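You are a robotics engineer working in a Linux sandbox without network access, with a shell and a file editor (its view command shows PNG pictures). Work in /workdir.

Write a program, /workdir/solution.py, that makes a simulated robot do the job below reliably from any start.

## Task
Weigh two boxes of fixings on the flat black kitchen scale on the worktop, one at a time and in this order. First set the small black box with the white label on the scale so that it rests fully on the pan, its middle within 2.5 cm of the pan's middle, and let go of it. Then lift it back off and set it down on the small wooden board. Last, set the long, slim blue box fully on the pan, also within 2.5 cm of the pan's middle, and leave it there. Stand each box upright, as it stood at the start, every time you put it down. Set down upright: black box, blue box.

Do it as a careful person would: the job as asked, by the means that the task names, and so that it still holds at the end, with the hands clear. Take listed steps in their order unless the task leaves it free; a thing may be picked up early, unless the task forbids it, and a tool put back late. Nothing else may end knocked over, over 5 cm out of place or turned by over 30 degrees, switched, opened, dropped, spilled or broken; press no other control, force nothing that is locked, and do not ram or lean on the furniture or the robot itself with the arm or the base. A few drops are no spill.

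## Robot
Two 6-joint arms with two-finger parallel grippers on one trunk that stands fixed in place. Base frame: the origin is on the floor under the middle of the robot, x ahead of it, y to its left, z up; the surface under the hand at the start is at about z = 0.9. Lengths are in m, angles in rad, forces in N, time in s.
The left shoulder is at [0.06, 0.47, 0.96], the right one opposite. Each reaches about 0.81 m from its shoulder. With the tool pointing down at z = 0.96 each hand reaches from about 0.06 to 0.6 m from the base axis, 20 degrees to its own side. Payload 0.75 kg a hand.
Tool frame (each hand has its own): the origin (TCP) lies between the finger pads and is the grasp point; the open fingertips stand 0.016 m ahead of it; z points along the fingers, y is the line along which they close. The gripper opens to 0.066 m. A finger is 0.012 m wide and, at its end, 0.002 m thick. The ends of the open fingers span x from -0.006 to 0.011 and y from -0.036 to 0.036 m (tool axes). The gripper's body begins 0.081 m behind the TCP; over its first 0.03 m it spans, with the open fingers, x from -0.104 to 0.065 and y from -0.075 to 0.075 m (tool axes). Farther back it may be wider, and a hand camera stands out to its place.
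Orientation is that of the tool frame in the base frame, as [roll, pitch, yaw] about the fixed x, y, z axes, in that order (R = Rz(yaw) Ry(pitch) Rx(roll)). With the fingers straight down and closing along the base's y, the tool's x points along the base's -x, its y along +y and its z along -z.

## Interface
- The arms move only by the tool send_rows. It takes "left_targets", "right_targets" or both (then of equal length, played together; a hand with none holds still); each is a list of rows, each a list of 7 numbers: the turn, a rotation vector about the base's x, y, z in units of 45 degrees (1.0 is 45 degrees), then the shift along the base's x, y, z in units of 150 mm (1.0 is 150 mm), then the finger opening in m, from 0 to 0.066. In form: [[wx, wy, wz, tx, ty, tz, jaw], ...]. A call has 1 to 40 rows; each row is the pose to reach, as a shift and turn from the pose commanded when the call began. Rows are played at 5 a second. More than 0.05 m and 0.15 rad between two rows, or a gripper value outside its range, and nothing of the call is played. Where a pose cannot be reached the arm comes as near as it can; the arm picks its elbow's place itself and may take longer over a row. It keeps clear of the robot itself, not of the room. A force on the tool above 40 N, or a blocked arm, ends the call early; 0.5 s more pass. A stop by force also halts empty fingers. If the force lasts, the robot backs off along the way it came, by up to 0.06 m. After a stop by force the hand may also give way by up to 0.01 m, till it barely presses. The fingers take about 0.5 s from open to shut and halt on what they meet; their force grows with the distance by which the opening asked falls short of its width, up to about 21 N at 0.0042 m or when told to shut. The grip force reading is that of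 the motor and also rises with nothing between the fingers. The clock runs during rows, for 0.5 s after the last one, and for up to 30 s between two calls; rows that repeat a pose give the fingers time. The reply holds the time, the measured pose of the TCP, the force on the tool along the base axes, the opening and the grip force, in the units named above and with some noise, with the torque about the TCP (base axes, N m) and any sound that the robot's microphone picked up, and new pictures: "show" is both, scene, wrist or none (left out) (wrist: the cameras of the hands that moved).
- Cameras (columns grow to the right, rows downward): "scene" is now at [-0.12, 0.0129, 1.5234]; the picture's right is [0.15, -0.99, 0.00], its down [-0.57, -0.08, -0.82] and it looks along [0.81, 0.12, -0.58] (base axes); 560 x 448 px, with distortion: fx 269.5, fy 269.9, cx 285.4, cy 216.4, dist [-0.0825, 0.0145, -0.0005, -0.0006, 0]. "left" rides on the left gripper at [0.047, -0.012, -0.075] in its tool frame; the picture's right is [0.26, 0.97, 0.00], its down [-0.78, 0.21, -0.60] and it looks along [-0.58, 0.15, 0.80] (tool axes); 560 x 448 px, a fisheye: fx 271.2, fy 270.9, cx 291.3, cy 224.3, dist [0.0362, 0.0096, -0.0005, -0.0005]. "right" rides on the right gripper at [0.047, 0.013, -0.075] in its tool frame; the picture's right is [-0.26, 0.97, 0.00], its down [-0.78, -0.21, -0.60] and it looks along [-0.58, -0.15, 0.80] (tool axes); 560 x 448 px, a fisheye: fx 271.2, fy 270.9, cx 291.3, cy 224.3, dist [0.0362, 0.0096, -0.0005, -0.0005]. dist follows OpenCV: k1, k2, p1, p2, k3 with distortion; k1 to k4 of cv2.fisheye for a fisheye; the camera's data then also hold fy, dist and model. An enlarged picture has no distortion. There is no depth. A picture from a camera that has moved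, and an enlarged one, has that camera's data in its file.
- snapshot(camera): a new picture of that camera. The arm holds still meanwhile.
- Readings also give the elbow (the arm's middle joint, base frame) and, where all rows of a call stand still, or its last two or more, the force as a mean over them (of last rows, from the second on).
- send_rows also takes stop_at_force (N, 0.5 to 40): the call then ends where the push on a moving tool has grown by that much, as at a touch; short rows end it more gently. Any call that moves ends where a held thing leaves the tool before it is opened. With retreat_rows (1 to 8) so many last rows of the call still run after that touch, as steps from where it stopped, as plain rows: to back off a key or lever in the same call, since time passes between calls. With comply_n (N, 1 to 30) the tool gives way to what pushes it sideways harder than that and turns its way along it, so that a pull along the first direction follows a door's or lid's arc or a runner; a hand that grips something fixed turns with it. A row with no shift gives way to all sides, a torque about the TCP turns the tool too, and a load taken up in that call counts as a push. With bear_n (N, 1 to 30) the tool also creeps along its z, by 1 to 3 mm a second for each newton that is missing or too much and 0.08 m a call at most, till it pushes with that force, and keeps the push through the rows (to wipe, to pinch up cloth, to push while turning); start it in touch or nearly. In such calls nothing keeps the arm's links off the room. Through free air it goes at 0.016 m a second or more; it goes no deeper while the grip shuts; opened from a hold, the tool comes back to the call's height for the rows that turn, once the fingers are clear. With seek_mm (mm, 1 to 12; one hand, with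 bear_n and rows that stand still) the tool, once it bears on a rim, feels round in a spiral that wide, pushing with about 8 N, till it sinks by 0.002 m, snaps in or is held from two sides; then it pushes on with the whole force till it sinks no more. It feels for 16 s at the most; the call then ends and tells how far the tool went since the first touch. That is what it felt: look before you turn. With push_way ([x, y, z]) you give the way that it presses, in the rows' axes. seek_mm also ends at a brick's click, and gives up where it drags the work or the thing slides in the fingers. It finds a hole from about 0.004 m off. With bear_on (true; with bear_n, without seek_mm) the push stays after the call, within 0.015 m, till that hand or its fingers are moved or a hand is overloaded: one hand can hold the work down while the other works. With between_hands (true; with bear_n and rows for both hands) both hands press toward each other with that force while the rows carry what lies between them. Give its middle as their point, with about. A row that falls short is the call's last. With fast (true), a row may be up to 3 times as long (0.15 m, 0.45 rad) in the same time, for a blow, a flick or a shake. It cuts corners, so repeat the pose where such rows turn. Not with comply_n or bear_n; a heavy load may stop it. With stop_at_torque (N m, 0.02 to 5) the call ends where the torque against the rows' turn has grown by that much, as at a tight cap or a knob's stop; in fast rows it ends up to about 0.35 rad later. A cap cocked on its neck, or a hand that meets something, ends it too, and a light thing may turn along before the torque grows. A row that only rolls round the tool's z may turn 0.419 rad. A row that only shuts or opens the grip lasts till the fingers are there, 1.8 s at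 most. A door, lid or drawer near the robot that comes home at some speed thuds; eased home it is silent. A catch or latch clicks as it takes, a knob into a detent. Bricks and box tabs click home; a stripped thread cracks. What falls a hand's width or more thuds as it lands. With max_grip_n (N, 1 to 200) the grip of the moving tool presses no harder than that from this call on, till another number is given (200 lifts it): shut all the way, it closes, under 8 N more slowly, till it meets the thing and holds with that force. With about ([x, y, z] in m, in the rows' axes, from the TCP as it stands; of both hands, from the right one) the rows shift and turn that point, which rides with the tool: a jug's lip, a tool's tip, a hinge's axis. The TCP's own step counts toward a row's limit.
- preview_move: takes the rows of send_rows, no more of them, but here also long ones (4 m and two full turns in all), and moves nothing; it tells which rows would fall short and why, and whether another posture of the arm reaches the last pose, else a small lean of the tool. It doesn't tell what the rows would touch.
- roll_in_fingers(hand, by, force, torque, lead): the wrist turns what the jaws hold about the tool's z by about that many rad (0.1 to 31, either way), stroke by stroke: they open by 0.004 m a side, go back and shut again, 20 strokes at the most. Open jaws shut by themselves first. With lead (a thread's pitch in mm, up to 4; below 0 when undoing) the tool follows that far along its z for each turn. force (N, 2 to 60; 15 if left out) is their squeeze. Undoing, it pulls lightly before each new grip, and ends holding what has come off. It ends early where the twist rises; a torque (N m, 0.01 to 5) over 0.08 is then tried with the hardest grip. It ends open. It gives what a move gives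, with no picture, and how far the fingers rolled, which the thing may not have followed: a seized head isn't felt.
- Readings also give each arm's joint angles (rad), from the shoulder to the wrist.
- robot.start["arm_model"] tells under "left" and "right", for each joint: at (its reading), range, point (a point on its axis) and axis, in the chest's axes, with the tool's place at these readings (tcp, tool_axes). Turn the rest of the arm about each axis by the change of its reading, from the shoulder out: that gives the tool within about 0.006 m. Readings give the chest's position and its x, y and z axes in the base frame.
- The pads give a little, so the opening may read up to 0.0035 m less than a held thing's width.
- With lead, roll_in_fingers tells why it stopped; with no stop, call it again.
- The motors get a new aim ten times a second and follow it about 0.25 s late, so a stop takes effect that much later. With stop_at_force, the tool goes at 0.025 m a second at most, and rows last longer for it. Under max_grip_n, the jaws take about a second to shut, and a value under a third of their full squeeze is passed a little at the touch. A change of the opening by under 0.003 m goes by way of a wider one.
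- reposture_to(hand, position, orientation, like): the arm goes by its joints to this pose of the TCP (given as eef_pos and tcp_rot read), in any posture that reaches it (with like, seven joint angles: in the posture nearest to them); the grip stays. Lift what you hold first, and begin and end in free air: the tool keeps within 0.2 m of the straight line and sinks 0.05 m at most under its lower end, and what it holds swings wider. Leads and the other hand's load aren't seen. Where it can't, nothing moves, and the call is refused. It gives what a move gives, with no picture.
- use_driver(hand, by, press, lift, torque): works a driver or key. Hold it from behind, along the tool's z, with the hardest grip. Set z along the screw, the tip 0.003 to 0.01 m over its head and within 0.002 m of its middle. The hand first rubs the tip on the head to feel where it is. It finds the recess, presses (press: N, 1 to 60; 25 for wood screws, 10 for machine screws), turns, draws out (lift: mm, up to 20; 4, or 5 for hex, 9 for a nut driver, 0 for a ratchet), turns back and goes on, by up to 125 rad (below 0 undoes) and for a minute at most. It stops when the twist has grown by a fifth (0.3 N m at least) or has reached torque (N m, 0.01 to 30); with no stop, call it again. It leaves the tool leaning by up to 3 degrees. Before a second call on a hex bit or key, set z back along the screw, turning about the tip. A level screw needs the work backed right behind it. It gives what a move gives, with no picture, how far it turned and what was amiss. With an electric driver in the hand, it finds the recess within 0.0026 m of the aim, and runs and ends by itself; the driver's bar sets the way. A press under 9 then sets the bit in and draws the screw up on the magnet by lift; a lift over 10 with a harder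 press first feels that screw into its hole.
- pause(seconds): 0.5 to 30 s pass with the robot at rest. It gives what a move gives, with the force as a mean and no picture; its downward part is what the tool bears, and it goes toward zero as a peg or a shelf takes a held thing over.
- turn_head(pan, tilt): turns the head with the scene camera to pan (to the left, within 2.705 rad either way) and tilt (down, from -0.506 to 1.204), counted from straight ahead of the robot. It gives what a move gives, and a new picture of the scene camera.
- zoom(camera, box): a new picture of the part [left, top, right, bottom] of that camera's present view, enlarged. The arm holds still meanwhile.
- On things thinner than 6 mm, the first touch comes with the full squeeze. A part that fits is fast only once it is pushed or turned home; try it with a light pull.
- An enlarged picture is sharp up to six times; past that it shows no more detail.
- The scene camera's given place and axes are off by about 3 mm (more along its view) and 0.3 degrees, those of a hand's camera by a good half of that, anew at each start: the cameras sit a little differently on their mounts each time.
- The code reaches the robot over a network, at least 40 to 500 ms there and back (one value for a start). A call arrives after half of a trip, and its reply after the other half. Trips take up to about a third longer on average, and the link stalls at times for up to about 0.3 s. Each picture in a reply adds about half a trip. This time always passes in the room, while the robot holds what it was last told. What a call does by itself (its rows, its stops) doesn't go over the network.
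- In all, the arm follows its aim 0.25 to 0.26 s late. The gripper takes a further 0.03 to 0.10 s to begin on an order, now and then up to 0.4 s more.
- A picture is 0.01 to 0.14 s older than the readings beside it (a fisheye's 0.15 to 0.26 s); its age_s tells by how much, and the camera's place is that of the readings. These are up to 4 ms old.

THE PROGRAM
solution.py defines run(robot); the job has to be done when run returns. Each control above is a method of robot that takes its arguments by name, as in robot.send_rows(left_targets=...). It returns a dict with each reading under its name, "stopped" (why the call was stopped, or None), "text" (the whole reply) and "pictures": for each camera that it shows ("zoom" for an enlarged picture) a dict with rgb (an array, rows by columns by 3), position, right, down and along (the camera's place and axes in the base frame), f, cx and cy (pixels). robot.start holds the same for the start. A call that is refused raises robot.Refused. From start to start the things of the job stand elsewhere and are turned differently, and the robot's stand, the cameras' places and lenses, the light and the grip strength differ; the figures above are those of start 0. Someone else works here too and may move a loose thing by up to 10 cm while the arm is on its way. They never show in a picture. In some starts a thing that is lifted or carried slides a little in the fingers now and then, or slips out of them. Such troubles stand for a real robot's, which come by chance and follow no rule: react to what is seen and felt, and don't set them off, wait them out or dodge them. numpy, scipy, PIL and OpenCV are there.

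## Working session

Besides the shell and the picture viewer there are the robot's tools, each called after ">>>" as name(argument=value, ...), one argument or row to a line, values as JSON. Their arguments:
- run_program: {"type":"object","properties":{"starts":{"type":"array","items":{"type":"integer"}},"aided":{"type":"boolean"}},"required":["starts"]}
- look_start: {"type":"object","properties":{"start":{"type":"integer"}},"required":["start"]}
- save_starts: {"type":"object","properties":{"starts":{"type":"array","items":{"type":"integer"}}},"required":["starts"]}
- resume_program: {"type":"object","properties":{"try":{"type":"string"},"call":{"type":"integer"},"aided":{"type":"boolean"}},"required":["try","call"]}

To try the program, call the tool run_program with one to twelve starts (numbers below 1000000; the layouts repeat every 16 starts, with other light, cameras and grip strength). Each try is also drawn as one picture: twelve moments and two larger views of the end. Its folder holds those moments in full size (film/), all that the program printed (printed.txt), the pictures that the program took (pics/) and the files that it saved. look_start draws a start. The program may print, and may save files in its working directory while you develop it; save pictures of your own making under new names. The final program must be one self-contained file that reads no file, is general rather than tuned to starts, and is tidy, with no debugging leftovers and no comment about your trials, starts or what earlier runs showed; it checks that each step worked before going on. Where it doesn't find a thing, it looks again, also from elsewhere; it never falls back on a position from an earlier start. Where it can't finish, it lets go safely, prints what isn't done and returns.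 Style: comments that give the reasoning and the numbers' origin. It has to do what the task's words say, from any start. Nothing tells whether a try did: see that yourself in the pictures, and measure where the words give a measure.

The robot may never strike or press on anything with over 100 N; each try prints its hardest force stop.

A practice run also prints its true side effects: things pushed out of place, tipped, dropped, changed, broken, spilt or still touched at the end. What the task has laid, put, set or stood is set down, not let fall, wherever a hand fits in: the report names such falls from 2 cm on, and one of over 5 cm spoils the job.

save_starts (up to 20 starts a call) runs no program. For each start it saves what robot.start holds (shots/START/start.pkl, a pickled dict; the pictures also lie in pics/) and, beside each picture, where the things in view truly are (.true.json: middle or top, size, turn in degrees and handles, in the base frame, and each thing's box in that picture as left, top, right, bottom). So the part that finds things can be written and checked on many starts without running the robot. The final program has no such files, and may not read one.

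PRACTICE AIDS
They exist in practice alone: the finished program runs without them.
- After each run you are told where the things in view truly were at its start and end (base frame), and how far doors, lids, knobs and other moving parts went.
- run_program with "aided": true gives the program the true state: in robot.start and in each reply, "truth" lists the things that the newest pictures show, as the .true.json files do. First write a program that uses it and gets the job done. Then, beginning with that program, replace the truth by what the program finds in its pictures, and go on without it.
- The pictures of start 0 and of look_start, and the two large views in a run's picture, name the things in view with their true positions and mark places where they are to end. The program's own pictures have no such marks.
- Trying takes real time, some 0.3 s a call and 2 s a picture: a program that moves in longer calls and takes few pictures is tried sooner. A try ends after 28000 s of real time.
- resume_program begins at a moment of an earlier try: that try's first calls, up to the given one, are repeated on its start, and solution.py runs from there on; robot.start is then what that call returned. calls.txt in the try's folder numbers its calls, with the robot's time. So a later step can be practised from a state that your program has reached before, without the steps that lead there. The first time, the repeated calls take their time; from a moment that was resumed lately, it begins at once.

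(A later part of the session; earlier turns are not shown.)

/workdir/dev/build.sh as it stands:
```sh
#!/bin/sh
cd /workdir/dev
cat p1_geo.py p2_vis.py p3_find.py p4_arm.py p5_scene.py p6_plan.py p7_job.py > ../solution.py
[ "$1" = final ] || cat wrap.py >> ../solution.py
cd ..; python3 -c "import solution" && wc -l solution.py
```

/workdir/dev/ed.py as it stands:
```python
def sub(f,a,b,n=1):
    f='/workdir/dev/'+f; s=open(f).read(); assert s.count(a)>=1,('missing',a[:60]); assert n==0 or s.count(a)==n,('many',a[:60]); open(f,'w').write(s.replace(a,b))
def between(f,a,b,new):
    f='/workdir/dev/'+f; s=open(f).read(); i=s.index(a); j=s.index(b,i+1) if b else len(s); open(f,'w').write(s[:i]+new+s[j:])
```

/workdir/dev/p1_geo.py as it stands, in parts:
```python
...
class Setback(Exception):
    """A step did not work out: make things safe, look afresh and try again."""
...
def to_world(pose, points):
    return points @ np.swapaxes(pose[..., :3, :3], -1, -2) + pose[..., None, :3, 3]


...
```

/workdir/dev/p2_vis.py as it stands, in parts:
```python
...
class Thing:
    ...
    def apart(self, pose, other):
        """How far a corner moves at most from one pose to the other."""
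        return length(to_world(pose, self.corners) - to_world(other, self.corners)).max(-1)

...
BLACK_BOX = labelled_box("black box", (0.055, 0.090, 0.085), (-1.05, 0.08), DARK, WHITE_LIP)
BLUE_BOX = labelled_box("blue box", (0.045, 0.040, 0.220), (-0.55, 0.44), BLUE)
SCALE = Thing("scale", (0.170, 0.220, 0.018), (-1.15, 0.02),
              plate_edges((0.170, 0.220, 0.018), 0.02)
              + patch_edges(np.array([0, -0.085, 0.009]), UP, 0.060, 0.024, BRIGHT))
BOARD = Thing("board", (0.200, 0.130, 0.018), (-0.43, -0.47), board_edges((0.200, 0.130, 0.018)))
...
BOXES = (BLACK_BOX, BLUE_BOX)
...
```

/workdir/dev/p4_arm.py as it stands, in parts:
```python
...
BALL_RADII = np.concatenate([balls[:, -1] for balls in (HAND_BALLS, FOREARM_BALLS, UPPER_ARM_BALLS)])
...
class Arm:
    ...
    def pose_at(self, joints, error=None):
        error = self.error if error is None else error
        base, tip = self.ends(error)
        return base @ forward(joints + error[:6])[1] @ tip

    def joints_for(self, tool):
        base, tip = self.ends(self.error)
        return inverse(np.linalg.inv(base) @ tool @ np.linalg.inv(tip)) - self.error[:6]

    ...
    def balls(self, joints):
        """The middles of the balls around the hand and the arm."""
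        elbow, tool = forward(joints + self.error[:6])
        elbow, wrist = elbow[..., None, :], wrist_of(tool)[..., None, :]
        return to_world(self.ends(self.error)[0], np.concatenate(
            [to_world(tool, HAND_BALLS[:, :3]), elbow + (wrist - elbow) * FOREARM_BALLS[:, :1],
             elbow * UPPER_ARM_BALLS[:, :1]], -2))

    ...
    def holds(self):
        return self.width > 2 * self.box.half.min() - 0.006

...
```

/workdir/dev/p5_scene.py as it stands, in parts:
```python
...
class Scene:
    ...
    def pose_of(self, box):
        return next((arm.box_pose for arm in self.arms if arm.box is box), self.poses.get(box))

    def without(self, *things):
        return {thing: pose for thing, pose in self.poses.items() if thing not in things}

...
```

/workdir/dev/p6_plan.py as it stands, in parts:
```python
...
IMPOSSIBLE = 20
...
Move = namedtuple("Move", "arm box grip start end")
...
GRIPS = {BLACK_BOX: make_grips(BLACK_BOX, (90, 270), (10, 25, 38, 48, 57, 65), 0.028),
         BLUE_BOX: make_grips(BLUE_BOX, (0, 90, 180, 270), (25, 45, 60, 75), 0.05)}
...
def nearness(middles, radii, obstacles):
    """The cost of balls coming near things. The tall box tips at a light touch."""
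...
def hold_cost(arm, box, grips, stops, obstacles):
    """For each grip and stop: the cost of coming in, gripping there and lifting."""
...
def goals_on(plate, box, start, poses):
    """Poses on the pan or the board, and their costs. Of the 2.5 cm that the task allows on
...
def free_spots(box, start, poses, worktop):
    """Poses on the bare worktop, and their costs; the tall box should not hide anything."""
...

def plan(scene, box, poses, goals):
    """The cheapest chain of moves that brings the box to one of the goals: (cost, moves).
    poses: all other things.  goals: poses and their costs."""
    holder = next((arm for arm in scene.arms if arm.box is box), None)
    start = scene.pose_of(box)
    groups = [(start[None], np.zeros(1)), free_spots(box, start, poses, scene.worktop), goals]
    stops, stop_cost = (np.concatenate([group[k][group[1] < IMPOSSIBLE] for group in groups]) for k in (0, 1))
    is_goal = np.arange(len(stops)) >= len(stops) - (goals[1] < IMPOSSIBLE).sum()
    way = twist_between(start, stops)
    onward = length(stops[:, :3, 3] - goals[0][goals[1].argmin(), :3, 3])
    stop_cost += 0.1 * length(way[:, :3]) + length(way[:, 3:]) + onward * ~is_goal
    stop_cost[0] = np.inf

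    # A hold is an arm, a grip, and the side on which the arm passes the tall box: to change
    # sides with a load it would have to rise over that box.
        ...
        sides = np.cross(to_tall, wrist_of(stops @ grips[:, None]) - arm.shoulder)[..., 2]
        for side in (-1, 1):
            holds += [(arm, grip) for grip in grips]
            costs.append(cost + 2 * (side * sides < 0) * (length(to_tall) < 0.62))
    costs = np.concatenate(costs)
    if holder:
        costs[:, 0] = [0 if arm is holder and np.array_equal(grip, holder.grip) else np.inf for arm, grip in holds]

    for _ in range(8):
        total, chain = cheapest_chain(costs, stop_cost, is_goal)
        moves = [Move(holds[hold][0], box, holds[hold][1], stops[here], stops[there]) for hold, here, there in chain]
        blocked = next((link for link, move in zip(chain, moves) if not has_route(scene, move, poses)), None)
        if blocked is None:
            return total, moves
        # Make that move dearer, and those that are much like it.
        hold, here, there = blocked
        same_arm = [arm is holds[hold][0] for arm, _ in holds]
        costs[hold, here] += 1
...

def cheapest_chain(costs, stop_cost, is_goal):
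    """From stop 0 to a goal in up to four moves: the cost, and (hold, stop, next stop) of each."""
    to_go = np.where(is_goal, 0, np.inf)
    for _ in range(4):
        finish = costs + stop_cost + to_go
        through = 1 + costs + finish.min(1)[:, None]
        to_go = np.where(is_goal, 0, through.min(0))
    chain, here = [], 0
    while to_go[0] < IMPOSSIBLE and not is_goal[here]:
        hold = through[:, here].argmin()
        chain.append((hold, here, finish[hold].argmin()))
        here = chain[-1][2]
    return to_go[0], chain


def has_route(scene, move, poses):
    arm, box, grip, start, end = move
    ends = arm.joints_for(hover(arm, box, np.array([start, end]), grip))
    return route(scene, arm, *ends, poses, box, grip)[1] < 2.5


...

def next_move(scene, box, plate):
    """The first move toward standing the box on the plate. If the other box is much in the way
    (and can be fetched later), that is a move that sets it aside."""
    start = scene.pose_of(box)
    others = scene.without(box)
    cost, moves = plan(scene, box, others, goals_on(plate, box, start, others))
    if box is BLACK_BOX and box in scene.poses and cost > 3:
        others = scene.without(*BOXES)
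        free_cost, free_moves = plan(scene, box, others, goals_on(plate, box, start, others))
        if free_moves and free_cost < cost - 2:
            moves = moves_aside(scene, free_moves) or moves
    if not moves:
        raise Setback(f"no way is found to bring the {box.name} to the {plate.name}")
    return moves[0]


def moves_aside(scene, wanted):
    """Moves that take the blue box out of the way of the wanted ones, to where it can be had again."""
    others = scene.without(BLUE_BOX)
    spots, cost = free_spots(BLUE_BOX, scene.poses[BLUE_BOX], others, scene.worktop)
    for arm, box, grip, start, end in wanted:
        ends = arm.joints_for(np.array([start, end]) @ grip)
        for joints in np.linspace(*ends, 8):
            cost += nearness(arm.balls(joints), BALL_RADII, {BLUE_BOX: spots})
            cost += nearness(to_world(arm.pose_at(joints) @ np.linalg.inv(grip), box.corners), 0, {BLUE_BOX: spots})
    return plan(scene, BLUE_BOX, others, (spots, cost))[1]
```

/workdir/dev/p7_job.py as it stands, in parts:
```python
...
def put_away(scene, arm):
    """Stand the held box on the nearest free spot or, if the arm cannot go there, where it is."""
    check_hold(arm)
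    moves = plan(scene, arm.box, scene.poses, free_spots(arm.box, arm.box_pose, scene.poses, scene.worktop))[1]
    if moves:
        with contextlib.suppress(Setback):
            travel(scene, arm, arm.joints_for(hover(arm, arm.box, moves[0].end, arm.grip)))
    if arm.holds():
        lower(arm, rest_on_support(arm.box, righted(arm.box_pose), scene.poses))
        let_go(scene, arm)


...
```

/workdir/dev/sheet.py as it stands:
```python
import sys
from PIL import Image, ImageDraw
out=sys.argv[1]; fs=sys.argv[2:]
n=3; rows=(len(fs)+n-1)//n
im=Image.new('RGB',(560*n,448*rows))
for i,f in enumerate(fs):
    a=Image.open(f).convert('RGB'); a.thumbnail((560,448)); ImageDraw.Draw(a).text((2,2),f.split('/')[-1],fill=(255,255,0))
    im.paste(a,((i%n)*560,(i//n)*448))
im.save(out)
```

```bash
cd /workdir/dev; python3 - <<'E'
from ed import *
between('p6_plan.py','    for _ in range(8):\n        total, chain','def cheapest_chain','''    best = IMPOSSIBLE, []
    for _ in range(8):
        total, chain = cheapest_chain(costs, stop_cost, is_goal)
        if total > best[0] - 0.3:
            break
        moves = [Move(holds[hold][0], box, holds[hold][1], stops[here], stops[there]) for hold, here, there in chain]
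        tight = [carry_cost(scene, move, poses) for move in moves]
        if total + 2 * sum(tight) < best[0]:
            best = total + 2 * sum(tight), moves
        # Try for better, with the tightest move made dearer, and those that are much like it.
        hold, here, there = chain[np.argmax(tight)]
        same_arm = [arm is holds[hold][0] for arm, _ in holds]
        costs[hold, here] += 1
        costs[np.ix_(same_arm, box.apart(stops, stops[there]) < 0.05)] += 0.5
    return best


''')
sub('p6_plan.py','def has_route(','def carry_cost(')
sub('p6_plan.py','box, grip)[1] < 2.5','box, grip)[1]')
sub('p6_plan.py','def plan(scene, box, poses, goals):','def plan(scene, box, start, poses, goals):')
sub('p6_plan.py','''None)
    start = scene.pose_of(box)
    groups''','''None)
    groups''')
between('p6_plan.py','def next_move(',None,'''def next_move(scene, box, plate):
    """The first move toward standing the box on the plate. If the tall box is much in the way,
    that is a move that sets it aside."""
    def plan_among(others, start, plate):
        return plan(scene, box, start, others, goals_on(plate, box, start, others))

    cost, moves = plan_among(scene.without(box), scene.pose_of(box), plate)
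    if box is BLACK_BOX and box in scene.poses and cost > 3:
        free_cost, wanted = plan_among(scene.without(*BOXES), scene.poses[box], plate)
        if wanted and free_cost < cost - 1.8:
            if plate is SCALE:
                wanted += plan_among(scene.without(*BOXES), wanted[-1].end, BOARD)[1]
            moves = moves_aside(scene, wanted) or moves
    if not moves:
        raise Setback(f"no way is found to bring the {box.name} to the {plate.name}")
    return moves[0]


def moves_aside(scene, wanted):
    """Moves that take the blue box out of the way of the wanted ones, if possible to a spot
    from which one move brings it to the pan."""
    start, others = scene.poses[BLUE_BOX], scene.without(BLUE_BOX)
    spots, cost = free_spots(BLUE_BOX, start, others, scene.worktop)
    for move in wanted:
        way = np.linspace(*move.arm.joints_for(np.array([move.start, move.end]) @ move.grip), 8)
        swept = to_world(move.arm.pose_at(way) @ np.linalg.inv(move.grip), move.box.rim)
        cost += 2 * nearness(move.arm.balls(way).reshape(-1, 3), np.tile(BALL_RADII, 8), {BLUE_BOX: spots})
        cost += 2 * nearness(swept.reshape(-1, 3), 0, {BLUE_BOX: spots})
    plates = scene.without(*BOXES)
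    from_spot, onto_pan = (np.concatenate([hold_cost(arm, BLUE_BOX, GRIPS[BLUE_BOX], stops, plates) for arm in scene.arms])
                           for stops in (spots, goals_on(SCALE, BLUE_BOX, start, plates)[0]))
    cost += np.minimum((from_spot + onto_pan.min(1)[:, None]).min(0), 1.5)
    return plan(scene, BLUE_BOX, start, others, (spots, cost))[1]


''')
sub('p7_job.py','''    moves = plan(scene, arm.box, scene.poses, free_spots(arm.box, arm.box_pose, scene.poses, scene.worktop))[1]
''','''    spots = free_spots(arm.box, arm.box_pose, scene.poses, scene.worktop)
    moves = plan(scene, arm.box, arm.box_pose, scene.poses, spots)[1]
''')
E
python3 pt.py | cut -c1-90 | awk '/^[0-9]/{printf "\n%s:",$1;next}{printf " | %s %s %s%s%s%s%s", $1,$2,$4,$7,$8,$9,$10}'; ./build.sh
```

```text
0: | R blac 48[0.360.02]->[0.5-0.23] | R blac 65[0.5-0.23]->[0.61 | R blue 60[0.40.16]->[0.5-0.23]
1: | L blac 57[0.350.08]->[0.49-0.08] | L blue 25[0.370.22]->[0.450.35][0.01 | L blac 57[0.49-0.08]->[0.590.22] | L blue 75[0.450.35]->[0.49-0.08]
2: | R blac 48[0.410.01]->[0.5-0.13] | R blac 65[0.5-0.13]->[0.450.02] | L blac 65[0.450.02]->[0.60.14][0.06 | L blue 75[0.380.24]->[0.5-0.13]
3: | R blue 75[0.360.12]->[0.57-0.28] | R blac 57[0.430.02]->[0.5-0.14] | R blac 65[0.5-0.14]->[0.480.02] | L blac 57[0.480.02]->[0.70.14][0.05 | R blue 45[0.57-0.28]->[0.5
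4: | R blue 45[0.36-0.05]->[0.39 | R blac 10[0.35-0.16]->[0.45 | R blac 48[0.45-0.31]->[0.64 | R blue 45[0.39-0.01]->[0.45
5: | L blac 65[0.40.07]->[0.49-0.08] | L blue 75[0.370.18]->[0.660.32][0.07 | L blac 65[0.49-0.08]->[0.70.13] | L blue 75[0.660.32]->[0.49-0.08]
6: | R blac 65[0.480.03]->[0.55-0.13] | L blue 60[0.470.17]->[0.480.02][0.05 | R blue 60[0.480.02]->[0.54-0.28] | R blac 65[0.55-0.13]->[0.480.02] | L blac 48[0.480.02]->[0.640.19][0.04 | R blue 45[0.54-0.28]->[0.55
7: | R blac 38[0.30.01]->[0.45-0.17] | R blac 65[0.45-0.17]->[0.540.09] | R blue 75[0.340.21]->[0.45-0.17]
8: | R blac 57[0.410.03]->[0.45-0.13] | L blue 25[0.410.23]->[0.480.32][0.01 | R blac 65[0.45-0.13]->[0.480.02] | L blac 65[0.480.02]->[0.670.08][0.06 | L blue 75[0.480.32]->[0.45-0.13]
9: | R blac 25[0.34-0.01]->[0.45 | R blac 65[0.45-0.25]->[0.610.02] | R blue 75[0.380.17]->[0.45-0.25]
10: | R blac 38[0.38-0.01]->[0.45 | R blac 57[0.45-0.14]->[0.480.05] | L blac 65[0.480.05]->[0.530.18][0.61 | L blue 75[0.360.21]->[0.45-0.14]
11: | L blac 65[0.370.08]->[0.45-0.07] | L blue 25[0.380.18]->[0.510.35][0.01 | L blac 57[0.45-0.07]->[0.660.23] | L blue 60[0.510.35]->[0.45-0.07]
12: | R blac 10[0.31-0.08]->[0.45 | R blac 48[0.45-0.23]->[0.48 | L blac 65[0.48-0.01]->[0.650.08] | R blue 75[0.330.14]->[0.45-0.23]
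13: | L blac 65[0.40.07]->[0.5-0.06] | L blue 25[0.410.21]->[0.510.32][0.01 | L blac 65[0.5-0.06]->[0.70.15] | L blue 75[0.510.32]->[0.5-0.06]
14: | R blue 75[0.420.04]->[0.69-0.19] | R blac 25[0.43-0.06]->[0.55 | R blac 48[0.55-0.23]->[0.45 | L blac 57[0.45-0.01]->[0.680.11] | R blue 75[0.69-0.19]->[0.55
15: | R blac 38[0.35-0.01]->[0.5 | R blac 65[0.5-0.21]->[0.620.01] | R blue 75[0.370.19]->[0.5-0.21]1484 solution.py
```

>>> run_program(
  starts=[0,2,3,4,6,7,8,9,10,11,12,13],
  aided=true,
)

```text
start 0: the program ran to its end; ended at 249 s after 139 calls; force stops 0; side effects: none; picture: runs/009_start0/film.png
truly, at the start (base frame, m): brad box middle [0.358, 0.021, 0.942], turned -90.0 degrees; kitchen scale pan top [0.498, -0.23, 0.918], turned -90.0 degrees; veneered panel middle [0.615, -0.01, 0.909], turned -10.0 degrees; shim box middle [0.403, 0.157, 1.01], turned 154.0 degrees; kitchen scale tare button middle [0.394, -0.285, 0.919], slid to -0.0 (shut 0.0, open 0.002); kitchen scale middle [0.48, -0.23, 0.909], turned -90.0 degrees; dishwasher start button middle [0.293, -0.258, 0.78], slid to -0.0 (shut 0.0, open 0.004)
truly, at the end (base frame, m): brad box middle [0.664, -0.029, 0.96], turned -60.0 degrees; kitchen scale pan top [0.498, -0.23, 0.918], turned -90.0 degrees; veneered panel middle [0.661, -0.031, 0.909], turned 1.0 degrees; shim box middle [0.496, -0.236, 1.028], turned 154.0 degrees; kitchen scale tare button middle [0.394, -0.285, 0.919], slid to -0.0 (shut 0.0, open 0.002); kitchen scale middle [0.48, -0.23, 0.909], turned -90.0 degrees; screw clamp middle [0.599, 0.238, 1.471], turned -90.0 degrees; screw clamp middle [0.599, 0.592, 1.476], turned -90.0 degrees; dishwasher start button middle [0.293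, -0.258, 0.78], slid to -0.0 (shut 0.0, open 0.004); work glove middle [0.643, -0.298, 1.463]; clamp pad middle [0.628, 0.238, 1.455], slid to 0.0001 (shut -0.012, open 0.008); clamp arm middle [0.591, 0.238, 1.499], slid to 0.0 (shut -0.031, open 0.055)
truly, parts that move: kitchen scale tare button slides from 0 (shut) to 2 (open) mm: -0 at the start, -0 to -0 on the way, -0 at the end; dishwasher start button slides from 0 (shut) to 4 (open) mm: -0 at the start, -0 to -0 on the way, -0 at the end; clamp arm slides from -31 (shut) to 55 (open) mm: 0 at the start, 0 to 0 on the way, 0 at the end; clamp pad slides from -12 (shut) to 8 (open) mm: 0.1 at the start, 0.1 to 0.1 on the way, 0.1 at the end
Starting afresh: something has been moved.
Done: the black box was weighed and stands on the board, the blue box on the scale.

start 2: the program ran to its end; ended at 288 s after 152 calls; force stops 0; side effects: none; picture: runs/009_start2/film.png
truly, at the start (base frame, m): brad box middle [0.406, 0.009, 0.942], turned -90.0 degrees; kitchen scale pan top [0.498, -0.127, 0.918], turned -90.0 degrees; veneered panel middle [0.603, 0.141, 0.909], turned 42.0 degrees; shim box middle [0.383, 0.24, 1.01], turned -134.0 degrees; kitchen scale tare button middle [0.394, -0.182, 0.919], slid to -0.0 (shut 0.0, open 0.002); kitchen scale middle [0.48, -0.127, 0.909], turned -90.0 degrees; dishwasher start button middle [0.343, -0.208, 0.78], slid to -0.0 (shut 0.0, open 0.004)
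truly, at the end (base frame, m): brad box middle [0.606, 0.142, 0.96], turned -70.0 degrees; kitchen scale pan top [0.498, -0.127, 0.918], turned -90.0 degrees; veneered panel middle [0.603, 0.141, 0.909], turned 42.0 degrees; shim box middle [0.494, -0.128, 1.028], turned -154.0 degrees; kitchen scale tare button middle [0.394, -0.182, 0.919], slid to -0.0 (shut 0.0, open 0.002); screw clamp middle [0.649, 0.288, 1.471], turned -90.0 degrees; kitchen scale middle [0.48, -0.127, 0.909], turned -90.0 degrees
truly, parts that move: kitchen scale tare button slides from 0 (shut) to 2 (open) mm: -0 at the start, -0 to -0 on the way, -0 at the end; dishwasher start button slides from 0 (shut) to 4 (open) mm: -0 at the start, -0 to -0 on the way, -0 at the end; clamp pad slides from -12 (shut) to 8 (open) mm: 0.1 at the start, 0.1 to 0.1 on the way, 0.1 at the end; clamp arm slides from -31 (shut) to 55 (open) mm: 0 at the start, 0 to 0 on the way, 0 at the end; clamp handle turns from -2160 (shut) to 1440 (open) degrees: 21.6 at the start, 21.6 to 21.6 on the way, 21.6 at the end
Done: the black box was weighed and stands on the board, the blue box on the scale.

start 3: the program ran to its end; ended at 379 s after 203 calls; force stops 0; side effects: none; picture: runs/009_start3/film.png
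truly, at the start (base frame, m): brad box middle [0.427, 0.024, 0.942], turned -90.0 degrees; kitchen scale pan top [0.498, -0.14, 0.918], turned -90.0 degrees; veneered panel middle [0.704, 0.141, 0.909], turned 152.0 degrees; shim box middle [0.358, 0.117, 1.01], turned 49.0 degrees; kitchen scale tare button middle [0.394, -0.195, 0.919], slid to -0.0 (shut 0.0, open 0.002); kitchen scale middle [0.48, -0.14, 0.909], turned -90.0 degrees; dishwasher start button middle [0.343, -0.058, 0.78], slid to -0.0 (shut 0.0, open 0.004)
truly, at the end (base frame, m): brad box middle [0.705, 0.14, 0.96], turned -112.0 degrees; kitchen scale pan top [0.498, -0.14, 0.918], turned -90.0 degrees; veneered panel middle [0.704, 0.141, 0.909], turned 152.0 degrees; shim box middle [0.496, -0.142, 1.028], turned 48.0 degrees; kitchen scale tare button middle [0.394, -0.195, 0.919], slid to -0.0 (shut 0.0, open 0.002); screw clamp middle [0.649, 0.438, 1.471], turned -90.0 degrees; kitchen scale middle [0.48, -0.14, 0.909], turned -90.0 degrees
truly, parts that move: kitchen scale tare button slides from 0 (shut) to 2 (open) mm: -0 at the start, -0 to -0 on the way, -0 at the end; dishwasher start button slides from 0 (shut) to 4 (open) mm: -0 at the start, -0 to -0 on the way, -0 at the end; clamp pad slides from -12 (shut) to 8 (open) mm: 0.1 at the start, 0.1 to 0.1 on the way, 0.1 at the end; clamp arm slides from -31 (shut) to 55 (open) mm: 0 at the start, 0 to 0 on the way, 0 at the end
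Starting afresh: something has been moved.
Done: the black box was weighed and stands on the board, the blue box on the scale.

start 4: the program ran to its end; ended at 340 s after 166 calls; force stops 0; side effects: none; picture: runs/009_start4/film.png
truly, at the start (base frame, m): brad box middle [0.347, -0.162, 0.942], turned -90.0 degrees; kitchen scale pan top [0.448, -0.307, 0.918], turned -90.0 degrees; veneered panel middle [0.635, -0.186, 0.909], turned -101.0 degrees; shim box middle [0.365, -0.054, 1.01], turned -92.0 degrees; kitchen scale tare button middle [0.344, -0.362, 0.919], slid to -0.0 (shut 0.0, open 0.002); kitchen scale middle [0.43, -0.307, 0.909], turned -90.0 degrees; dishwasher start button middle [0.293, -0.258, 0.78], slid to -0.0 (shut 0.0, open 0.004)
truly, at the end (base frame, m): brad box middle [0.638, -0.185, 0.96], turned -88.0 degrees; kitchen scale pan top [0.448, -0.307, 0.918], turned -90.0 degrees; veneered panel middle [0.635, -0.186, 0.909], turned -101.0 degrees; shim box middle [0.449, -0.305, 1.028], turned -93.0 degrees; kitchen scale tare button middle [0.344, -0.362, 0.919], slid to -0.0 (shut 0.0, open 0.002); kitchen scale middle [0.43, -0.307, 0.909], turned -90.0 degrees; screw clamp middle [0.599, 0.238, 1.471], turned -90.0 degrees; screw clamp middle [0.599, 0.592, 1.476], turned -90.0 degrees; work glove middle [0.643, -0.298, 1.463]; dishwasher start button middle [0.293, -0.258, 0.78], slid to -0.0 (shut 0.0, open 0.004); clamp arm middle [0.591, 0.238, 1.499], slid to 0.0 (shut -0.031, open 0.055)
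truly, parts that move: kitchen scale tare button slides from 0 (shut) to 2 (open) mm: -0 at the start, -0 to -0 on the way, -0 at the end; dishwasher start button slides from 0 (shut) to 4 (open) mm: -0 at the start, -0 to -0 on the way, -0 at the end; clamp arm slides from -31 (shut) to 55 (open) mm: 0 at the start, 0 to 0 on the way, 0 at the end
Starting afresh: something has been moved.
Done: the black box was weighed and stands on the board, the blue box on the scale.

start 6: the program ran to its end; ended at 496 s after 259 calls; force stops 0; side effects: none; picture: runs/009_start6/film.png
truly, at the start (base frame, m): brad box middle [0.482, 0.033, 0.942], turned -90.0 degrees; kitchen scale pan top [0.548, -0.133, 0.918], turned -90.0 degrees; veneered panel middle [0.641, 0.187, 0.909], turned 72.0 degrees; shim box middle [0.47, 0.167, 1.01], turned 174.0 degrees; kitchen scale tare button middle [0.444, -0.188, 0.919], slid to -0.0 (shut 0.0, open 0.002); kitchen scale middle [0.53, -0.133, 0.909], turned -90.0 degrees; dishwasher start button middle [0.393, -0.258, 0.78], slid to -0.0 (shut 0.0, open 0.004)
truly, at the end (base frame, m): brad box middle [0.642, 0.187, 0.96], turned -90.0 degrees; kitchen scale pan top [0.548, -0.133, 0.918], turned -90.0 degrees; veneered panel middle [0.642, 0.187, 0.909], turned 72.0 degrees; shim box middle [0.548, -0.131, 1.028], turned 156.0 degrees; kitchen scale tare button middle [0.444, -0.188, 0.919], slid to -0.0 (shut 0.0, open 0.002); kitchen scale middle [0.53, -0.133, 0.909], turned -90.0 degrees; dishwasher start button middle [0.393, -0.258, 0.78], slid to -0.0 (shut 0.0, open 0.004)
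truly, parts that move: kitchen scale tare button slides from 0 (shut) to 2 (open) mm: -0 at the start, -0 to -0 on the way, -0 at the end; dishwasher start button slides from 0 (shut) to 4 (open) mm: -0 at the start, -0 to -0 on the way, -0 at the end; clamp pad slides from -12 (shut) to 8 (open) mm: 0.1 at the start, 0.1 to 0.1 on the way, 0.1 at the end; clamp handle turns from -2160 (shut) to 1440 (open) degrees: 21.6 at the start, 21.6 to 21.6 on the way, 21.6 at the end
Starting afresh: the right hand does not see the things where they were.
Done: the black box was weighed and stands on the board, the blue box on the scale.

start 7: the program ran to its end; ended at 387 s after 162 calls; force stops 0; side effects: none; picture: runs/009_start7/film.png
truly, at the start (base frame, m): brad box middle [0.304, 0.013, 0.942], turned -90.0 degrees; kitchen scale pan top [0.448, -0.172, 0.918], turned -90.0 degrees; veneered panel middle [0.544, 0.089, 0.909], turned 8.0 degrees; shim box middle [0.342, 0.211, 1.01], turned 135.0 degrees; kitchen scale tare button middle [0.344, -0.227, 0.919], slid to -0.0 (shut 0.0, open 0.002); kitchen scale middle [0.43, -0.172, 0.909], turned -90.0 degrees; dishwasher start button middle [0.293, -0.108, 0.78], slid to -0.0 (shut 0.0, open 0.004)
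truly, at the end (base frame, m): brad box middle [0.547, 0.089, 0.96], turned -49.0 degrees; kitchen scale pan top [0.448, -0.172, 0.918], turned -90.0 degrees; veneered panel middle [0.544, 0.089, 0.909], turned 8.0 degrees; shim box middle [0.448, -0.173, 1.028], turned -106.0 degrees; kitchen scale tare button middle [0.344, -0.227, 0.919], slid to -0.0 (shut 0.0, open 0.002); screw clamp middle [0.599, 0.388, 1.471], turned -90.0 degrees; kitchen scale middle [0.43, -0.172, 0.909], turned -90.0 degrees; clamp arm middle [0.591, 0.388, 1.499], slid to 0.0 (shut -0.031, open 0.055)
truly, parts that move: kitchen scale tare button slides from 0 (shut) to 2 (open) mm: -0 at the start, -0 to -0 on the way, -0 at the end; dishwasher start button slides from 0 (shut) to 4 (open) mm: -0 at the start, -0 to -0 on the way, -0 at the end; clamp pad slides from -12 (shut) to 8 (open) mm: 0.1 at the start, 0.1 to 0.1 on the way, 0.1 at the end; clamp arm slides from -31 (shut) to 55 (open) mm: 0 at the start, 0 to 0 on the way, 0 at the end
Done: the black box was weighed and stands on the board, the blue box on the scale.

start 8: the program ran to its end; ended at 376 s after 197 calls; force stops 0; side effects: none; picture: runs/009_start8/film.png
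truly, at the start (base frame, m): brad box middle [0.409, 0.031, 0.942], turned -90.0 degrees; kitchen scale pan top [0.448, -0.13, 0.918], turned -90.0 degrees; veneered panel middle [0.668, 0.079, 0.909], turned 121.0 degrees; shim box middle [0.406, 0.232, 1.01], turned -140.0 degrees; kitchen scale tare button middle [0.344, -0.185, 0.919], slid to -0.0 (shut 0.0, open 0.002); kitchen scale middle [0.43, -0.13, 0.909], turned -90.0 degrees; dishwasher start button middle [0.343, -0.158, 0.78], slid to -0.0 (shut 0.0, open 0.004)
truly, at the end (base frame, m): brad box middle [0.671, 0.079, 0.96], turned -111.0 degrees; kitchen scale pan top [0.448, -0.13, 0.918], turned -90.0 degrees; veneered panel middle [0.668, 0.079, 0.909], turned 121.0 degrees; shim box middle [0.448, -0.133, 1.028], turned 140.0 degrees; kitchen scale tare button middle [0.344, -0.185, 0.919], slid to -0.0 (shut 0.0, open 0.002); kitchen scale middle [0.43, -0.13, 0.909], turned -90.0 degrees; screw clamp middle [0.649, 0.338, 1.471], turned -90.0 degrees
truly, parts that move: kitchen scale tare button slides from 0 (shut) to 2 (open) mm: -0 at the start, -0 to -0 on the way, -0 at the end; dishwasher start button slides from 0 (shut) to 4 (open) mm: -0 at the start, -0 to -0 on the way, -0 at the end; clamp pad slides from -12 (shut) to 8 (open) mm: 0.1 at the start, 0.1 to 0.1 on the way, 0.1 at the end; clamp arm slides from -31 (shut) to 55 (open) mm: 0 at the start, 0 to 0 on the way, 0 at the end; clamp handle turns from -2160 (shut) to 1440 (open) degrees: 21.6 at the start, 21.6 to 21.6 on the way, 21.6 at the end
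Done: the black box was weighed and stands on the board, the blue box on the scale.

start 9: the program ran to its end; ended at 505 s after 270 calls; force stops 0; side effects: none; picture: runs/009_start9/film.png
truly, at the start (base frame, m): brad box middle [0.336, -0.015, 0.942], turned -90.0 degrees; kitchen scale pan top [0.448, -0.246, 0.918], turned -90.0 degrees; veneered panel middle [0.614, 0.018, 0.909], turned -127.0 degrees; shim box middle [0.381, 0.165, 1.01], turned -81.0 degrees; kitchen scale tare button middle [0.344, -0.301, 0.919], slid to -0.0 (shut 0.0, open 0.002); kitchen scale middle [0.43, -0.246, 0.909], turned -90.0 degrees; dishwasher start button middle [0.293, -0.108, 0.78], slid to -0.0 (shut 0.0, open 0.004)
truly, at the end (base frame, m): brad box middle [0.35, -0.083, 0.942], turned -87.0 degrees; kitchen scale pan top [0.448, -0.246, 0.918], turned -90.0 degrees; veneered panel middle [0.614, 0.018, 0.909], turned -127.0 degrees; shim box middle [0.381, 0.165, 1.01], turned -81.0 degrees; kitchen scale tare button middle [0.344, -0.301, 0.919], slid to -0.0 (shut 0.0, open 0.002); kitchen scale middle [0.43, -0.246, 0.909], turned -90.0 degrees; screw clamp middle [0.599, 0.388, 1.471], turned -90.0 degrees; clamp pad middle [0.628, 0.388, 1.455], slid to 0.0001 (shut -0.012, open 0.008); clamp arm middle [0.591, 0.388, 1.499], slid to 0.0 (shut -0.031, open 0.055)
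truly, parts that move: kitchen scale tare button slides from 0 (shut) to 2 (open) mm: -0 at the start, -0 to -0 on the way, -0 at the end; dishwasher start button slides from 0 (shut) to 4 (open) mm: -0 at the start, -0 to -0 on the way, -0 at the end; clamp pad slides from -12 (shut) to 8 (open) mm: 0.1 at the start, 0.1 to 0.1 on the way, 0.1 at the end; clamp arm slides from -31 (shut) to 55 (open) mm: 0 at the start, 0 to 0 on the way, 0 at the end
Starting afresh: something has been moved.
Starting afresh: the right hand does not see the things where they were.
Starting afresh: the right hand does not see the things where they were.
Starting afresh: the right hand does not see the things where they were.
Starting afresh: the right hand does not see the things where they were.
Starting afresh: the right hand does not see the things where they were.
Starting afresh: the right hand does not see the things where they were.
Starting afresh: the right hand does not see the things where they were.
Starting afresh: the right hand does not see the things where they were.
Starting afresh: the right hand does not see the things where they were.
Starting afresh: the right hand does not see the things where they were.
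Starting afresh: the right hand does not see the things where they were.
Starting afresh: the right hand does not see the things where they were.
Starting afresh: the right hand does not see the things where they were.
Starting afresh: the right hand does not see the things where they were.
Starting afresh: the right hand does not see the things where they were.
Starting afresh: the right hand does not see the things where they were.
Starting afresh: the right hand does not see the things where they were.
Starting afresh: the right hand does not see the things where they were.
Starting afresh: the right hand does not see the things where they were.
Not done: the black box is not set on the scale.
Not done: the black box is not set on the board.
Not done: the blue box is not set on the scale.

start 10: the program ran to its end; ended at 1114 s after 136 calls; force stops 0; side effects: none; picture: runs/009_start10/film.png
truly, at the start (base frame, m): brad box middle [0.375, -0.006, 0.942], turned -90.0 degrees; kitchen scale pan top [0.448, -0.145, 0.918], turned -90.0 degrees; veneered panel middle [0.53, 0.177, 0.909], turned 162.0 degrees; shim box middle [0.365, 0.212, 1.01], turned 121.0 degrees; kitchen scale tare button middle [0.344, -0.2, 0.919], slid to -0.0 (shut 0.0, open 0.002); kitchen scale middle [0.43, -0.145, 0.909], turned -90.0 degrees; dishwasher start button middle [0.293, -0.208, 0.78], slid to -0.0 (shut 0.0, open 0.004)
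truly, at the end (base frame, m): brad box middle [0.375, -0.006, 0.942], turned -90.0 degrees; kitchen scale pan top [0.448, -0.145, 0.918], turned -90.0 degrees; veneered panel middle [0.53, 0.177, 0.909], turned 162.0 degrees; shim box middle [0.365, 0.212, 1.01], turned 121.0 degrees; kitchen scale tare button middle [0.344, -0.2, 0.919], slid to -0.0 (shut 0.0, open 0.002); screw clamp middle [0.599, 0.288, 1.471], turned -90.0 degrees; kitchen scale middle [0.43, -0.145, 0.909], turned -90.0 degrees; clamp pad middle [0.628, 0.288, 1.455], slid to 0.0001 (shut -0.012, open 0.008); clamp arm middle [0.591, 0.288, 1.499], slid to 0.0 (shut -0.031, open 0.055); screw clamp middle [0.599, 0.642, 1.476], turned -90.0 degrees
truly, parts that move: kitchen scale tare button slides from 0 (shut) to 2 (open) mm: -0 at the start, -0 to -0 on the way, -0 at the end; dishwasher start button slides from 0 (shut) to 4 (open) mm: -0 at the start, -0 to -0 on the way, -0 at the end; clamp pad slides from -12 (shut) to 8 (open) mm: 0.1 at the start, 0.1 to 0.1 on the way, 0.1 at the end; clamp arm slides from -31 (shut) to 55 (open) mm: 0 at the start, 0 to 0 on the way, 0 at the end
Starting afresh: the blue box cannot be found.
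Starting afresh: the blue box cannot be found.
Starting afresh: the blue box cannot be found.
Starting afresh: the blue box cannot be found.
Starting afresh: the blue box cannot be found.
Starting afresh: the blue box cannot be found.
Starting afresh: the blue box cannot be found.
Starting afresh: the blue box cannot be found.
Starting afresh: the blue box cannot be found.
Starting afresh: the blue box cannot be found.
Starting afresh: the blue box cannot be found.
Starting afresh: the blue box cannot be found.
Starting afresh: the blue box cannot be found.
Starting afresh: the blue box cannot be found.
Starting afresh: the blue box cannot be found.
Starting afresh: the blue box cannot be found.
Starting afresh: the blue box cannot be found.
Starting afresh: the blue box cannot be found.
Starting afresh: the blue box cannot be found.
Starting afresh: the blue box cannot be found.
Starting afresh: the blue box cannot be found.
Starting afresh: the blue box cannot be found.
Not done: the black box is not set on the scale.
Not done: the black box is not set on the board.
Not done: the blue box is not set on the scale.

start 11: the program ran to its end; ended at 293 s after 147 calls; force stops 0; side effects: none; picture: runs/009_start11/film.png
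truly, at the start (base frame, m): brad box middle [0.374, 0.077, 0.942], turned -90.0 degrees; kitchen scale pan top [0.448, -0.071, 0.918], turned -90.0 degrees; veneered panel middle [0.658, 0.235, 0.909], turned -77.0 degrees; shim box middle [0.379, 0.181, 1.01], turned 9.0 degrees; kitchen scale tare button middle [0.344, -0.126, 0.919], slid to -0.0 (shut 0.0, open 0.002); kitchen scale middle [0.43, -0.071, 0.909], turned -90.0 degrees; dishwasher start button middle [0.293, -0.208, 0.78], slid to -0.0 (shut 0.0, open 0.004); screw clamp middle [0.599, 0.288, 1.471], turned -90.0 degrees
truly, at the end (base frame, m): brad box middle [0.659, 0.235, 0.96], turned -90.0 degrees; kitchen scale pan top [0.448, -0.071, 0.918], turned -90.0 degrees; veneered panel middle [0.658, 0.235, 0.909], turned -77.0 degrees; shim box middle [0.449, -0.07, 1.028], turned 9.0 degrees; screw clamp middle [0.599, 0.288, 1.471], turned -90.0 degrees; kitchen scale tare button middle [0.344, -0.126, 0.919], slid to -0.0 (shut 0.0, open 0.002); clamp arm middle [0.591, 0.288, 1.499], slid to 0.0 (shut -0.031, open 0.055); kitchen scale middle [0.43, -0.071, 0.909], turned -90.0 degrees
truly, parts that move: kitchen scale tare button slides from 0 (shut) to 2 (open) mm: -0 at the start, -0 to -0 on the way, -0 at the end; dishwasher start button slides from 0 (shut) to 4 (open) mm: -0 at the start, -0 to -0 on the way, -0 at the end; clamp pad slides from -12 (shut) to 8 (open) mm: 0.1 at the start, 0.1 to 0.1 on the way, 0.1 at the end; clamp arm slides from -31 (shut) to 55 (open) mm: 0 at the start, 0 to 0 on the way, 0 at the end
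Done: the black box was weighed and stands on the board, the blue box on the scale.

start 12: the program ran to its end; ended at 373 s after 169 calls; force stops 0; side effects: none; picture: runs/009_start12/film.png
truly, at the start (base frame, m): brad box middle [0.307, -0.083, 0.942], turned -90.0 degrees; kitchen scale pan top [0.448, -0.225, 0.918], turned -90.0 degrees; veneered panel middle [0.649, 0.076, 0.909], turned -107.0 degrees; shim box middle [0.332, 0.143, 1.01], turned -144.0 degrees; kitchen scale tare button middle [0.344, -0.28, 0.919], slid to -0.0 (shut 0.0, open 0.002); kitchen scale middle [0.43, -0.225, 0.909], turned -90.0 degrees; dishwasher start button middle [0.293, -0.208, 0.78], slid to -0.0 (shut 0.0, open 0.004)
truly, at the end (base frame, m): brad box middle [0.651, 0.074, 0.96], turned 28.0 degrees; kitchen scale pan top [0.448, -0.225, 0.918], turned -90.0 degrees; veneered panel middle [0.649, 0.076, 0.909], turned -107.0 degrees; shim box middle [0.448, -0.225, 1.028], turned -124.0 degrees; kitchen scale tare button middle [0.344, -0.28, 0.919], slid to -0.0 (shut 0.0, open 0.002); kitchen scale middle [0.43, -0.225, 0.909], turned -90.0 degrees; screw clamp middle [0.599, 0.288, 1.471], turned -90.0 degrees; clamp arm middle [0.591, 0.288, 1.499], slid to 0.0 (shut -0.031, open 0.055); clamp pad middle [0.628, 0.288, 1.455], slid to 0.0001 (shut -0.012, open 0.008); screw clamp middle [0.599, 0.642, 1.476], turned -90.0 degrees
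truly, parts that move: kitchen scale tare button slides from 0 (shut) to 2 (open) mm: -0 at the start, -0 to -0 on the way, -0 at the end; dishwasher start button slides from 0 (shut) to 4 (open) mm: -0 at the start, -0 to -0 on the way, -0 at the end; clamp pad slides from -12 (shut) to 8 (open) mm: 0.1 at the start, 0.1 to 0.1 on the way, 0.1 at the end; clamp arm slides from -31 (shut) to 55 (open) mm: 0 at the start, 0 to 0 on the way, 0 at the end; clamp handle turns from -2160 (shut) to 1440 (open) degrees: 21.6 at the start, 21.6 to 21.6 on the way, 21.6 at the end
Starting afresh: something has been moved.
Done: the black box was weighed and stands on the board, the blue box on the scale.

start 13: the program ran to its end; ended at 1171 s after 116 calls; force stops 0; side effects: none; picture: runs/009_start13/film.png
truly, at the start (base frame, m): brad box middle [0.404, 0.066, 0.942], turned -90.0 degrees; kitchen scale pan top [0.498, -0.062, 0.918], turned -90.0 degrees; veneered panel middle [0.697, 0.147, 0.909], turned -164.0 degrees; shim box middle [0.413, 0.209, 1.01], turned 79.0 degrees; kitchen scale tare button middle [0.394, -0.117, 0.919], slid to -0.0 (shut 0.0, open 0.002); kitchen scale middle [0.48, -0.062, 0.909], turned -90.0 degrees; dishwasher start button middle [0.343, -0.208, 0.78], slid to -0.0 (shut 0.0, open 0.004)
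truly, at the end (base frame, m): brad box middle [0.404, 0.066, 0.942], turned -90.0 degrees; kitchen scale pan top [0.498, -0.062, 0.918], turned -90.0 degrees; veneered panel middle [0.697, 0.147, 0.909], turned -164.0 degrees; shim box middle [0.413, 0.209, 1.01], turned 79.0 degrees; kitchen scale tare button middle [0.394, -0.117, 0.919], slid to -0.0 (shut 0.0, open 0.002); screw clamp middle [0.649, 0.288, 1.471], turned -90.0 degrees
truly, parts that move: kitchen scale tare button slides from 0 (shut) to 2 (open) mm: -0 at the start, -0 to -0 on the way, -0 at the end; dishwasher start button slides from 0 (shut) to 4 (open) mm: -0 at the start, -0 to -0 on the way, -0 at the end
Starting afresh: the blue box cannot be found.
Starting afresh: the blue box cannot be found.
Starting afresh: the blue box cannot be found.
Starting afresh: the blue box cannot be found.
Starting afresh: the blue box cannot be found.
Starting afresh: the blue box cannot be found.
Starting afresh: the blue box cannot be found.
Starting afresh: the blue box cannot be found.
Starting afresh: the blue box cannot be found.
Starting afresh: the blue box cannot be found.
Starting afresh: the blue box cannot be found.
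Starting afresh: the blue box cannot be found.
Starting afresh: the blue box cannot be found.
Starting afresh: the blue box cannot be found.
Starting afresh: the blue box cannot be found.
Starting afresh: the blue box cannot be found.
Starting afresh: the blue box cannot be found.
Starting afresh: the blue box cannot be found.
Starting afresh: the blue box cannot be found.
Starting afresh: the blue box cannot be found.
Starting afresh: the blue box cannot be found.
Starting afresh: the blue box cannot be found.
Not done: the black box is not set on the scale.
Not done: the black box is not set on the board.
Not done: the blue box is not set on the scale.
```

```bash
cd /workdir/runs; for s in 10 13; do sed -n 5,24p 009_start$s/trace.txt | cut -c1-170; done; grep -B3 SETBACK 009_start9/trace.txt | head -20 | cut -c1-170; ls 009_start10/pics | head -20 | tr '\n' ' '; python3 ../dev/sheet.py /tmp/s.png 009_start10/pics/008_scene.png 009_start13/pics/008_scene.png $(ls 009_start9/o_*locate.jpg | sed -n 7,9p) $(ls 009_start10/o_*locate.jpg | head -1)
```

```text
[0 0s]    fit calibrate_mount fing 0.71/755 strain 2.3 [-0.2  0.   0.1 -0.5 -1.  -2.5]
[0 0s]    fit calibrate_mount fing 0.88/771 strain 2.9 [-0.  -0.1  0.4  1.2 -1.6  0.2]
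[5 16s] search blue box (470.0,-550.0,1010.0) yaw 50.0 tilt 0.0 share 0.00/87 merit -87
[5 16s] search blue box (515.3,255.9,922.5) yaw 20.2 tilt 90.0 share 0.45/163 merit -26
[5 16s] search scale (434.9,-148.9,909.0) yaw -90.0 tilt 0.0 share 1.00/321 merit 296
[5 16s] search board (533.2,173.8,909.0) yaw 162.2 tilt 0.0 share 0.64/303 merit 56
[5 16s] search black box (378.9,-9.4,942.5) yaw -90.0 tilt 0.0 share 0.92/263 merit 199
[6 22s] search blue box (529.0,280.6,1010.0) yaw -153.3 tilt 0.0 share 0.20/178 merit -111
[6 22s] search blue box (513.2,248.0,922.5) yaw 17.7 tilt 90.0 share 0.45/159 merit -23
[7 26s] search blue box (490.0,-550.0,1010.0) yaw 140.0 tilt 0.0 share 0.00/66 merit -66
[7 26s] search blue box (500.7,279.7,922.5) yaw 27.8 tilt 90.0 share 0.49/182 merit -32
[8 26s]    fit locate scal 0.22/36 boar 0.76/437 blac 0.00/0 strain 2.4 [ 2.6  0.8  4.7  9.2  7.7 -3.5]
[8 26s] search blue box (419.6,133.6,1010.0) yaw -60.5 tilt 0.0 share 0.35/267 merit -95
[8 26s] search blue box (417.6,136.8,922.5) yaw 123.1 tilt 90.0 share 0.62/227 merit 32
[9 26s]    fit calibrate scal 0.89/667 boar 0.68/498 blac 0.96/580 blue 0.18/644 strain 2.4 [ 0.3 -0.1 -0.1 -4.6  0.6  5.7]
[9 26s]    fit compare scal 0.89/667 strain 0.0  [ 0.  0. -0.  0. -0.  0.]
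[9 26s]    fit compare boar 0.67/508 strain 0.0  [ 0.   0.  -0.1  0.1  0.1  0. ]
[9 26s]    fit compare blac 0.96/580 strain 0.0  [ 0.  0. -0. -0.  0.  0.]
[9 26s]    fit compare blue 0.18/644 strain 0.2  [ 0.   0.  -0.3 -0.5 -0.2  0. ]
[10 26s]    fit locate scal 0.99/445 boar 0.99/182 blac 0.95/89 strain 1.4 [-1.5 -1.6  0.2  5.1 -2.7 -4.5]
[0 0s]    fit calibrate_mount fing 0.77/715 strain 3.3 [-0.2 -0.1 -0.2  3.7  0.8 -5.5]
[0 0s]    fit calibrate_mount fing 0.77/743 strain 3.2 [ 0.  -0.1  0.3  2.1  3.9 -2.5]
[4 15s] route 0.00 q3 1.60 q5 1.72
[5 17s] route 0.00 q3 1.61 q5 1.67
[7 20s] search blue box (509.4,231.3,1010.0) yaw 19.6 tilt 0.0 share 0.29/155 merit -68
[7 20s] search blue box (562.5,248.3,922.5) yaw 18.4 tilt 90.0 share 0.47/121 merit -10
[7 20s] search scale (479.2,-64.2,909.0) yaw -90.1 tilt 0.0 share 0.98/238 merit 203
[7 20s] search board (695.4,144.1,909.0) yaw -163.7 tilt 0.0 share 0.99/189 merit 159
[7 20s] search black box (461.7,-87.6,960.5) yaw -0.5 tilt 0.0 share 0.92/43 merit 30
[8 26s] search blue box (509.9,227.4,1010.0) yaw 12.7 tilt 0.0 share 0.30/148 merit -62
[8 26s] search blue box (562.0,252.6,922.5) yaw -170.4 tilt 90.0 share 0.47/118 merit -17
[9 31s] search blue box (520.2,239.4,1010.0) yaw 20.6 tilt 0.0 share 0.27/169 merit -81
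[9 31s] search blue box (570.0,258.2,922.5) yaw -159.2 tilt 90.0 share 0.46/130 merit -14
[10 31s]    fit locate scal 0.10/133 boar 0.86/221 blac 0.17/120 strain 2.2 [ 0.4 -1.5 -1.4  1.3 -2.2 -2.7]
[10 31s] search blue box (507.6,119.5,1010.0) yaw 133.4 tilt 0.0 share 0.32/286 merit -126
[10 31s] search blue box (604.0,10.9,922.5) yaw -49.7 tilt 90.0 share 0.48/160 merit -13
[11 31s]    fit locate scal 0.71/208 boar 0.67/250 blac 0.03/203 strain 3.8 [-1.7  0.4 -1.   0.8  8.   2.8]
[11 31s] search blue box (700.0,-270.0,1010.0) yaw 0.0 tilt 0.0 share 0.00/2 merit -2
[11 31s] search blue box (940.0,-290.0,920.0) yaw 20.0 tilt 90.0 share 0.00/3 merit -3
[11 31s] SETBACK the blue box cannot be found
[17 40s]    fit compare boar 0.99/166 strain 0.2  [0.  0.  0.  0.5 0.  0. ]
[17 40s]    fit compare blac 0.00/81 strain 0.0  [0. 0. 0. 0. 0. 0.]
[17 40s]    fit compare blac 1.00/158 strain 4.6  [  0.    0.    3.2  13.6 -66.6   0. ]
[17 40s] SETBACK something has been moved
--
[29 65s]    fit compare blac 0.98/423 strain 0.1  [ 0.   0.   0.1 -0.   0.1  0. ]
[30 65s]    fit locate blue 0.34/223 scal 0.77/635 boar 0.71/364 blac 0.90/752 strain 1.3 [-0.1 -0.1 -0.2  0.1  0.3 -0.6]
[30 65s] sight False 
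[30 65s] SETBACK the right hand does not see the things where they were
--
[42 89s]    fit compare blac 0.98/428 strain 0.0  [0.  0.  0.1 0.1 0.  0. ]
[43 89s]    fit locate blue 0.36/231 scal 0.76/631 boar 0.73/359 blac 0.91/746 strain 1.5 [-0.1 -0.1 -0.2  0.2  1.  -0.5]
[43 89s] sight False 
[43 89s] SETBACK the right hand does not see the things where they were
--
[55 112s]    fit compare blac 0.98/425 strain 0.1  [0.  0.  0.1 0.  0.  0. ]
[56 112s]    fit locate blue 0.36/231 scal 0.76/628 boar 0.71/362 blac 0.91/745 strain 1.6 [-0.1 -0.1 -0.2  0.1  0.9 -0.8]
[56 112s] sight False 
[56 112s] SETBACK the right hand does not see the things where they were
--
000_left.json 000_left.png 000_right.json 000_right.png 000_scene.json 000_scene.png 007_scene.json 007_scene.png 008_scene.json 008_scene.png 009_scene.json 009_scene.png 010_left.json 010_left.png 011_zoom.json 011_zoom.png 013_right.json 013_right.png 014_zoom.json 014_zoom.png Traceback (most recent call last):
  File "/workdir/runs/../dev/sheet.py", line 7, in <module>
    a=Image.open(f).convert('RGB'); a.thumbnail((560,448)); ImageDraw.Draw(a).text((2,2),f.split('/')[-1],fill=(255,255,0))
      ~~~~~~~~~~^^^
    fp = builtins.open(filename, "rb")
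FileNotFoundError: [Errno 2] No such file or directory: '009_start13/pics/008_scene.png'
```

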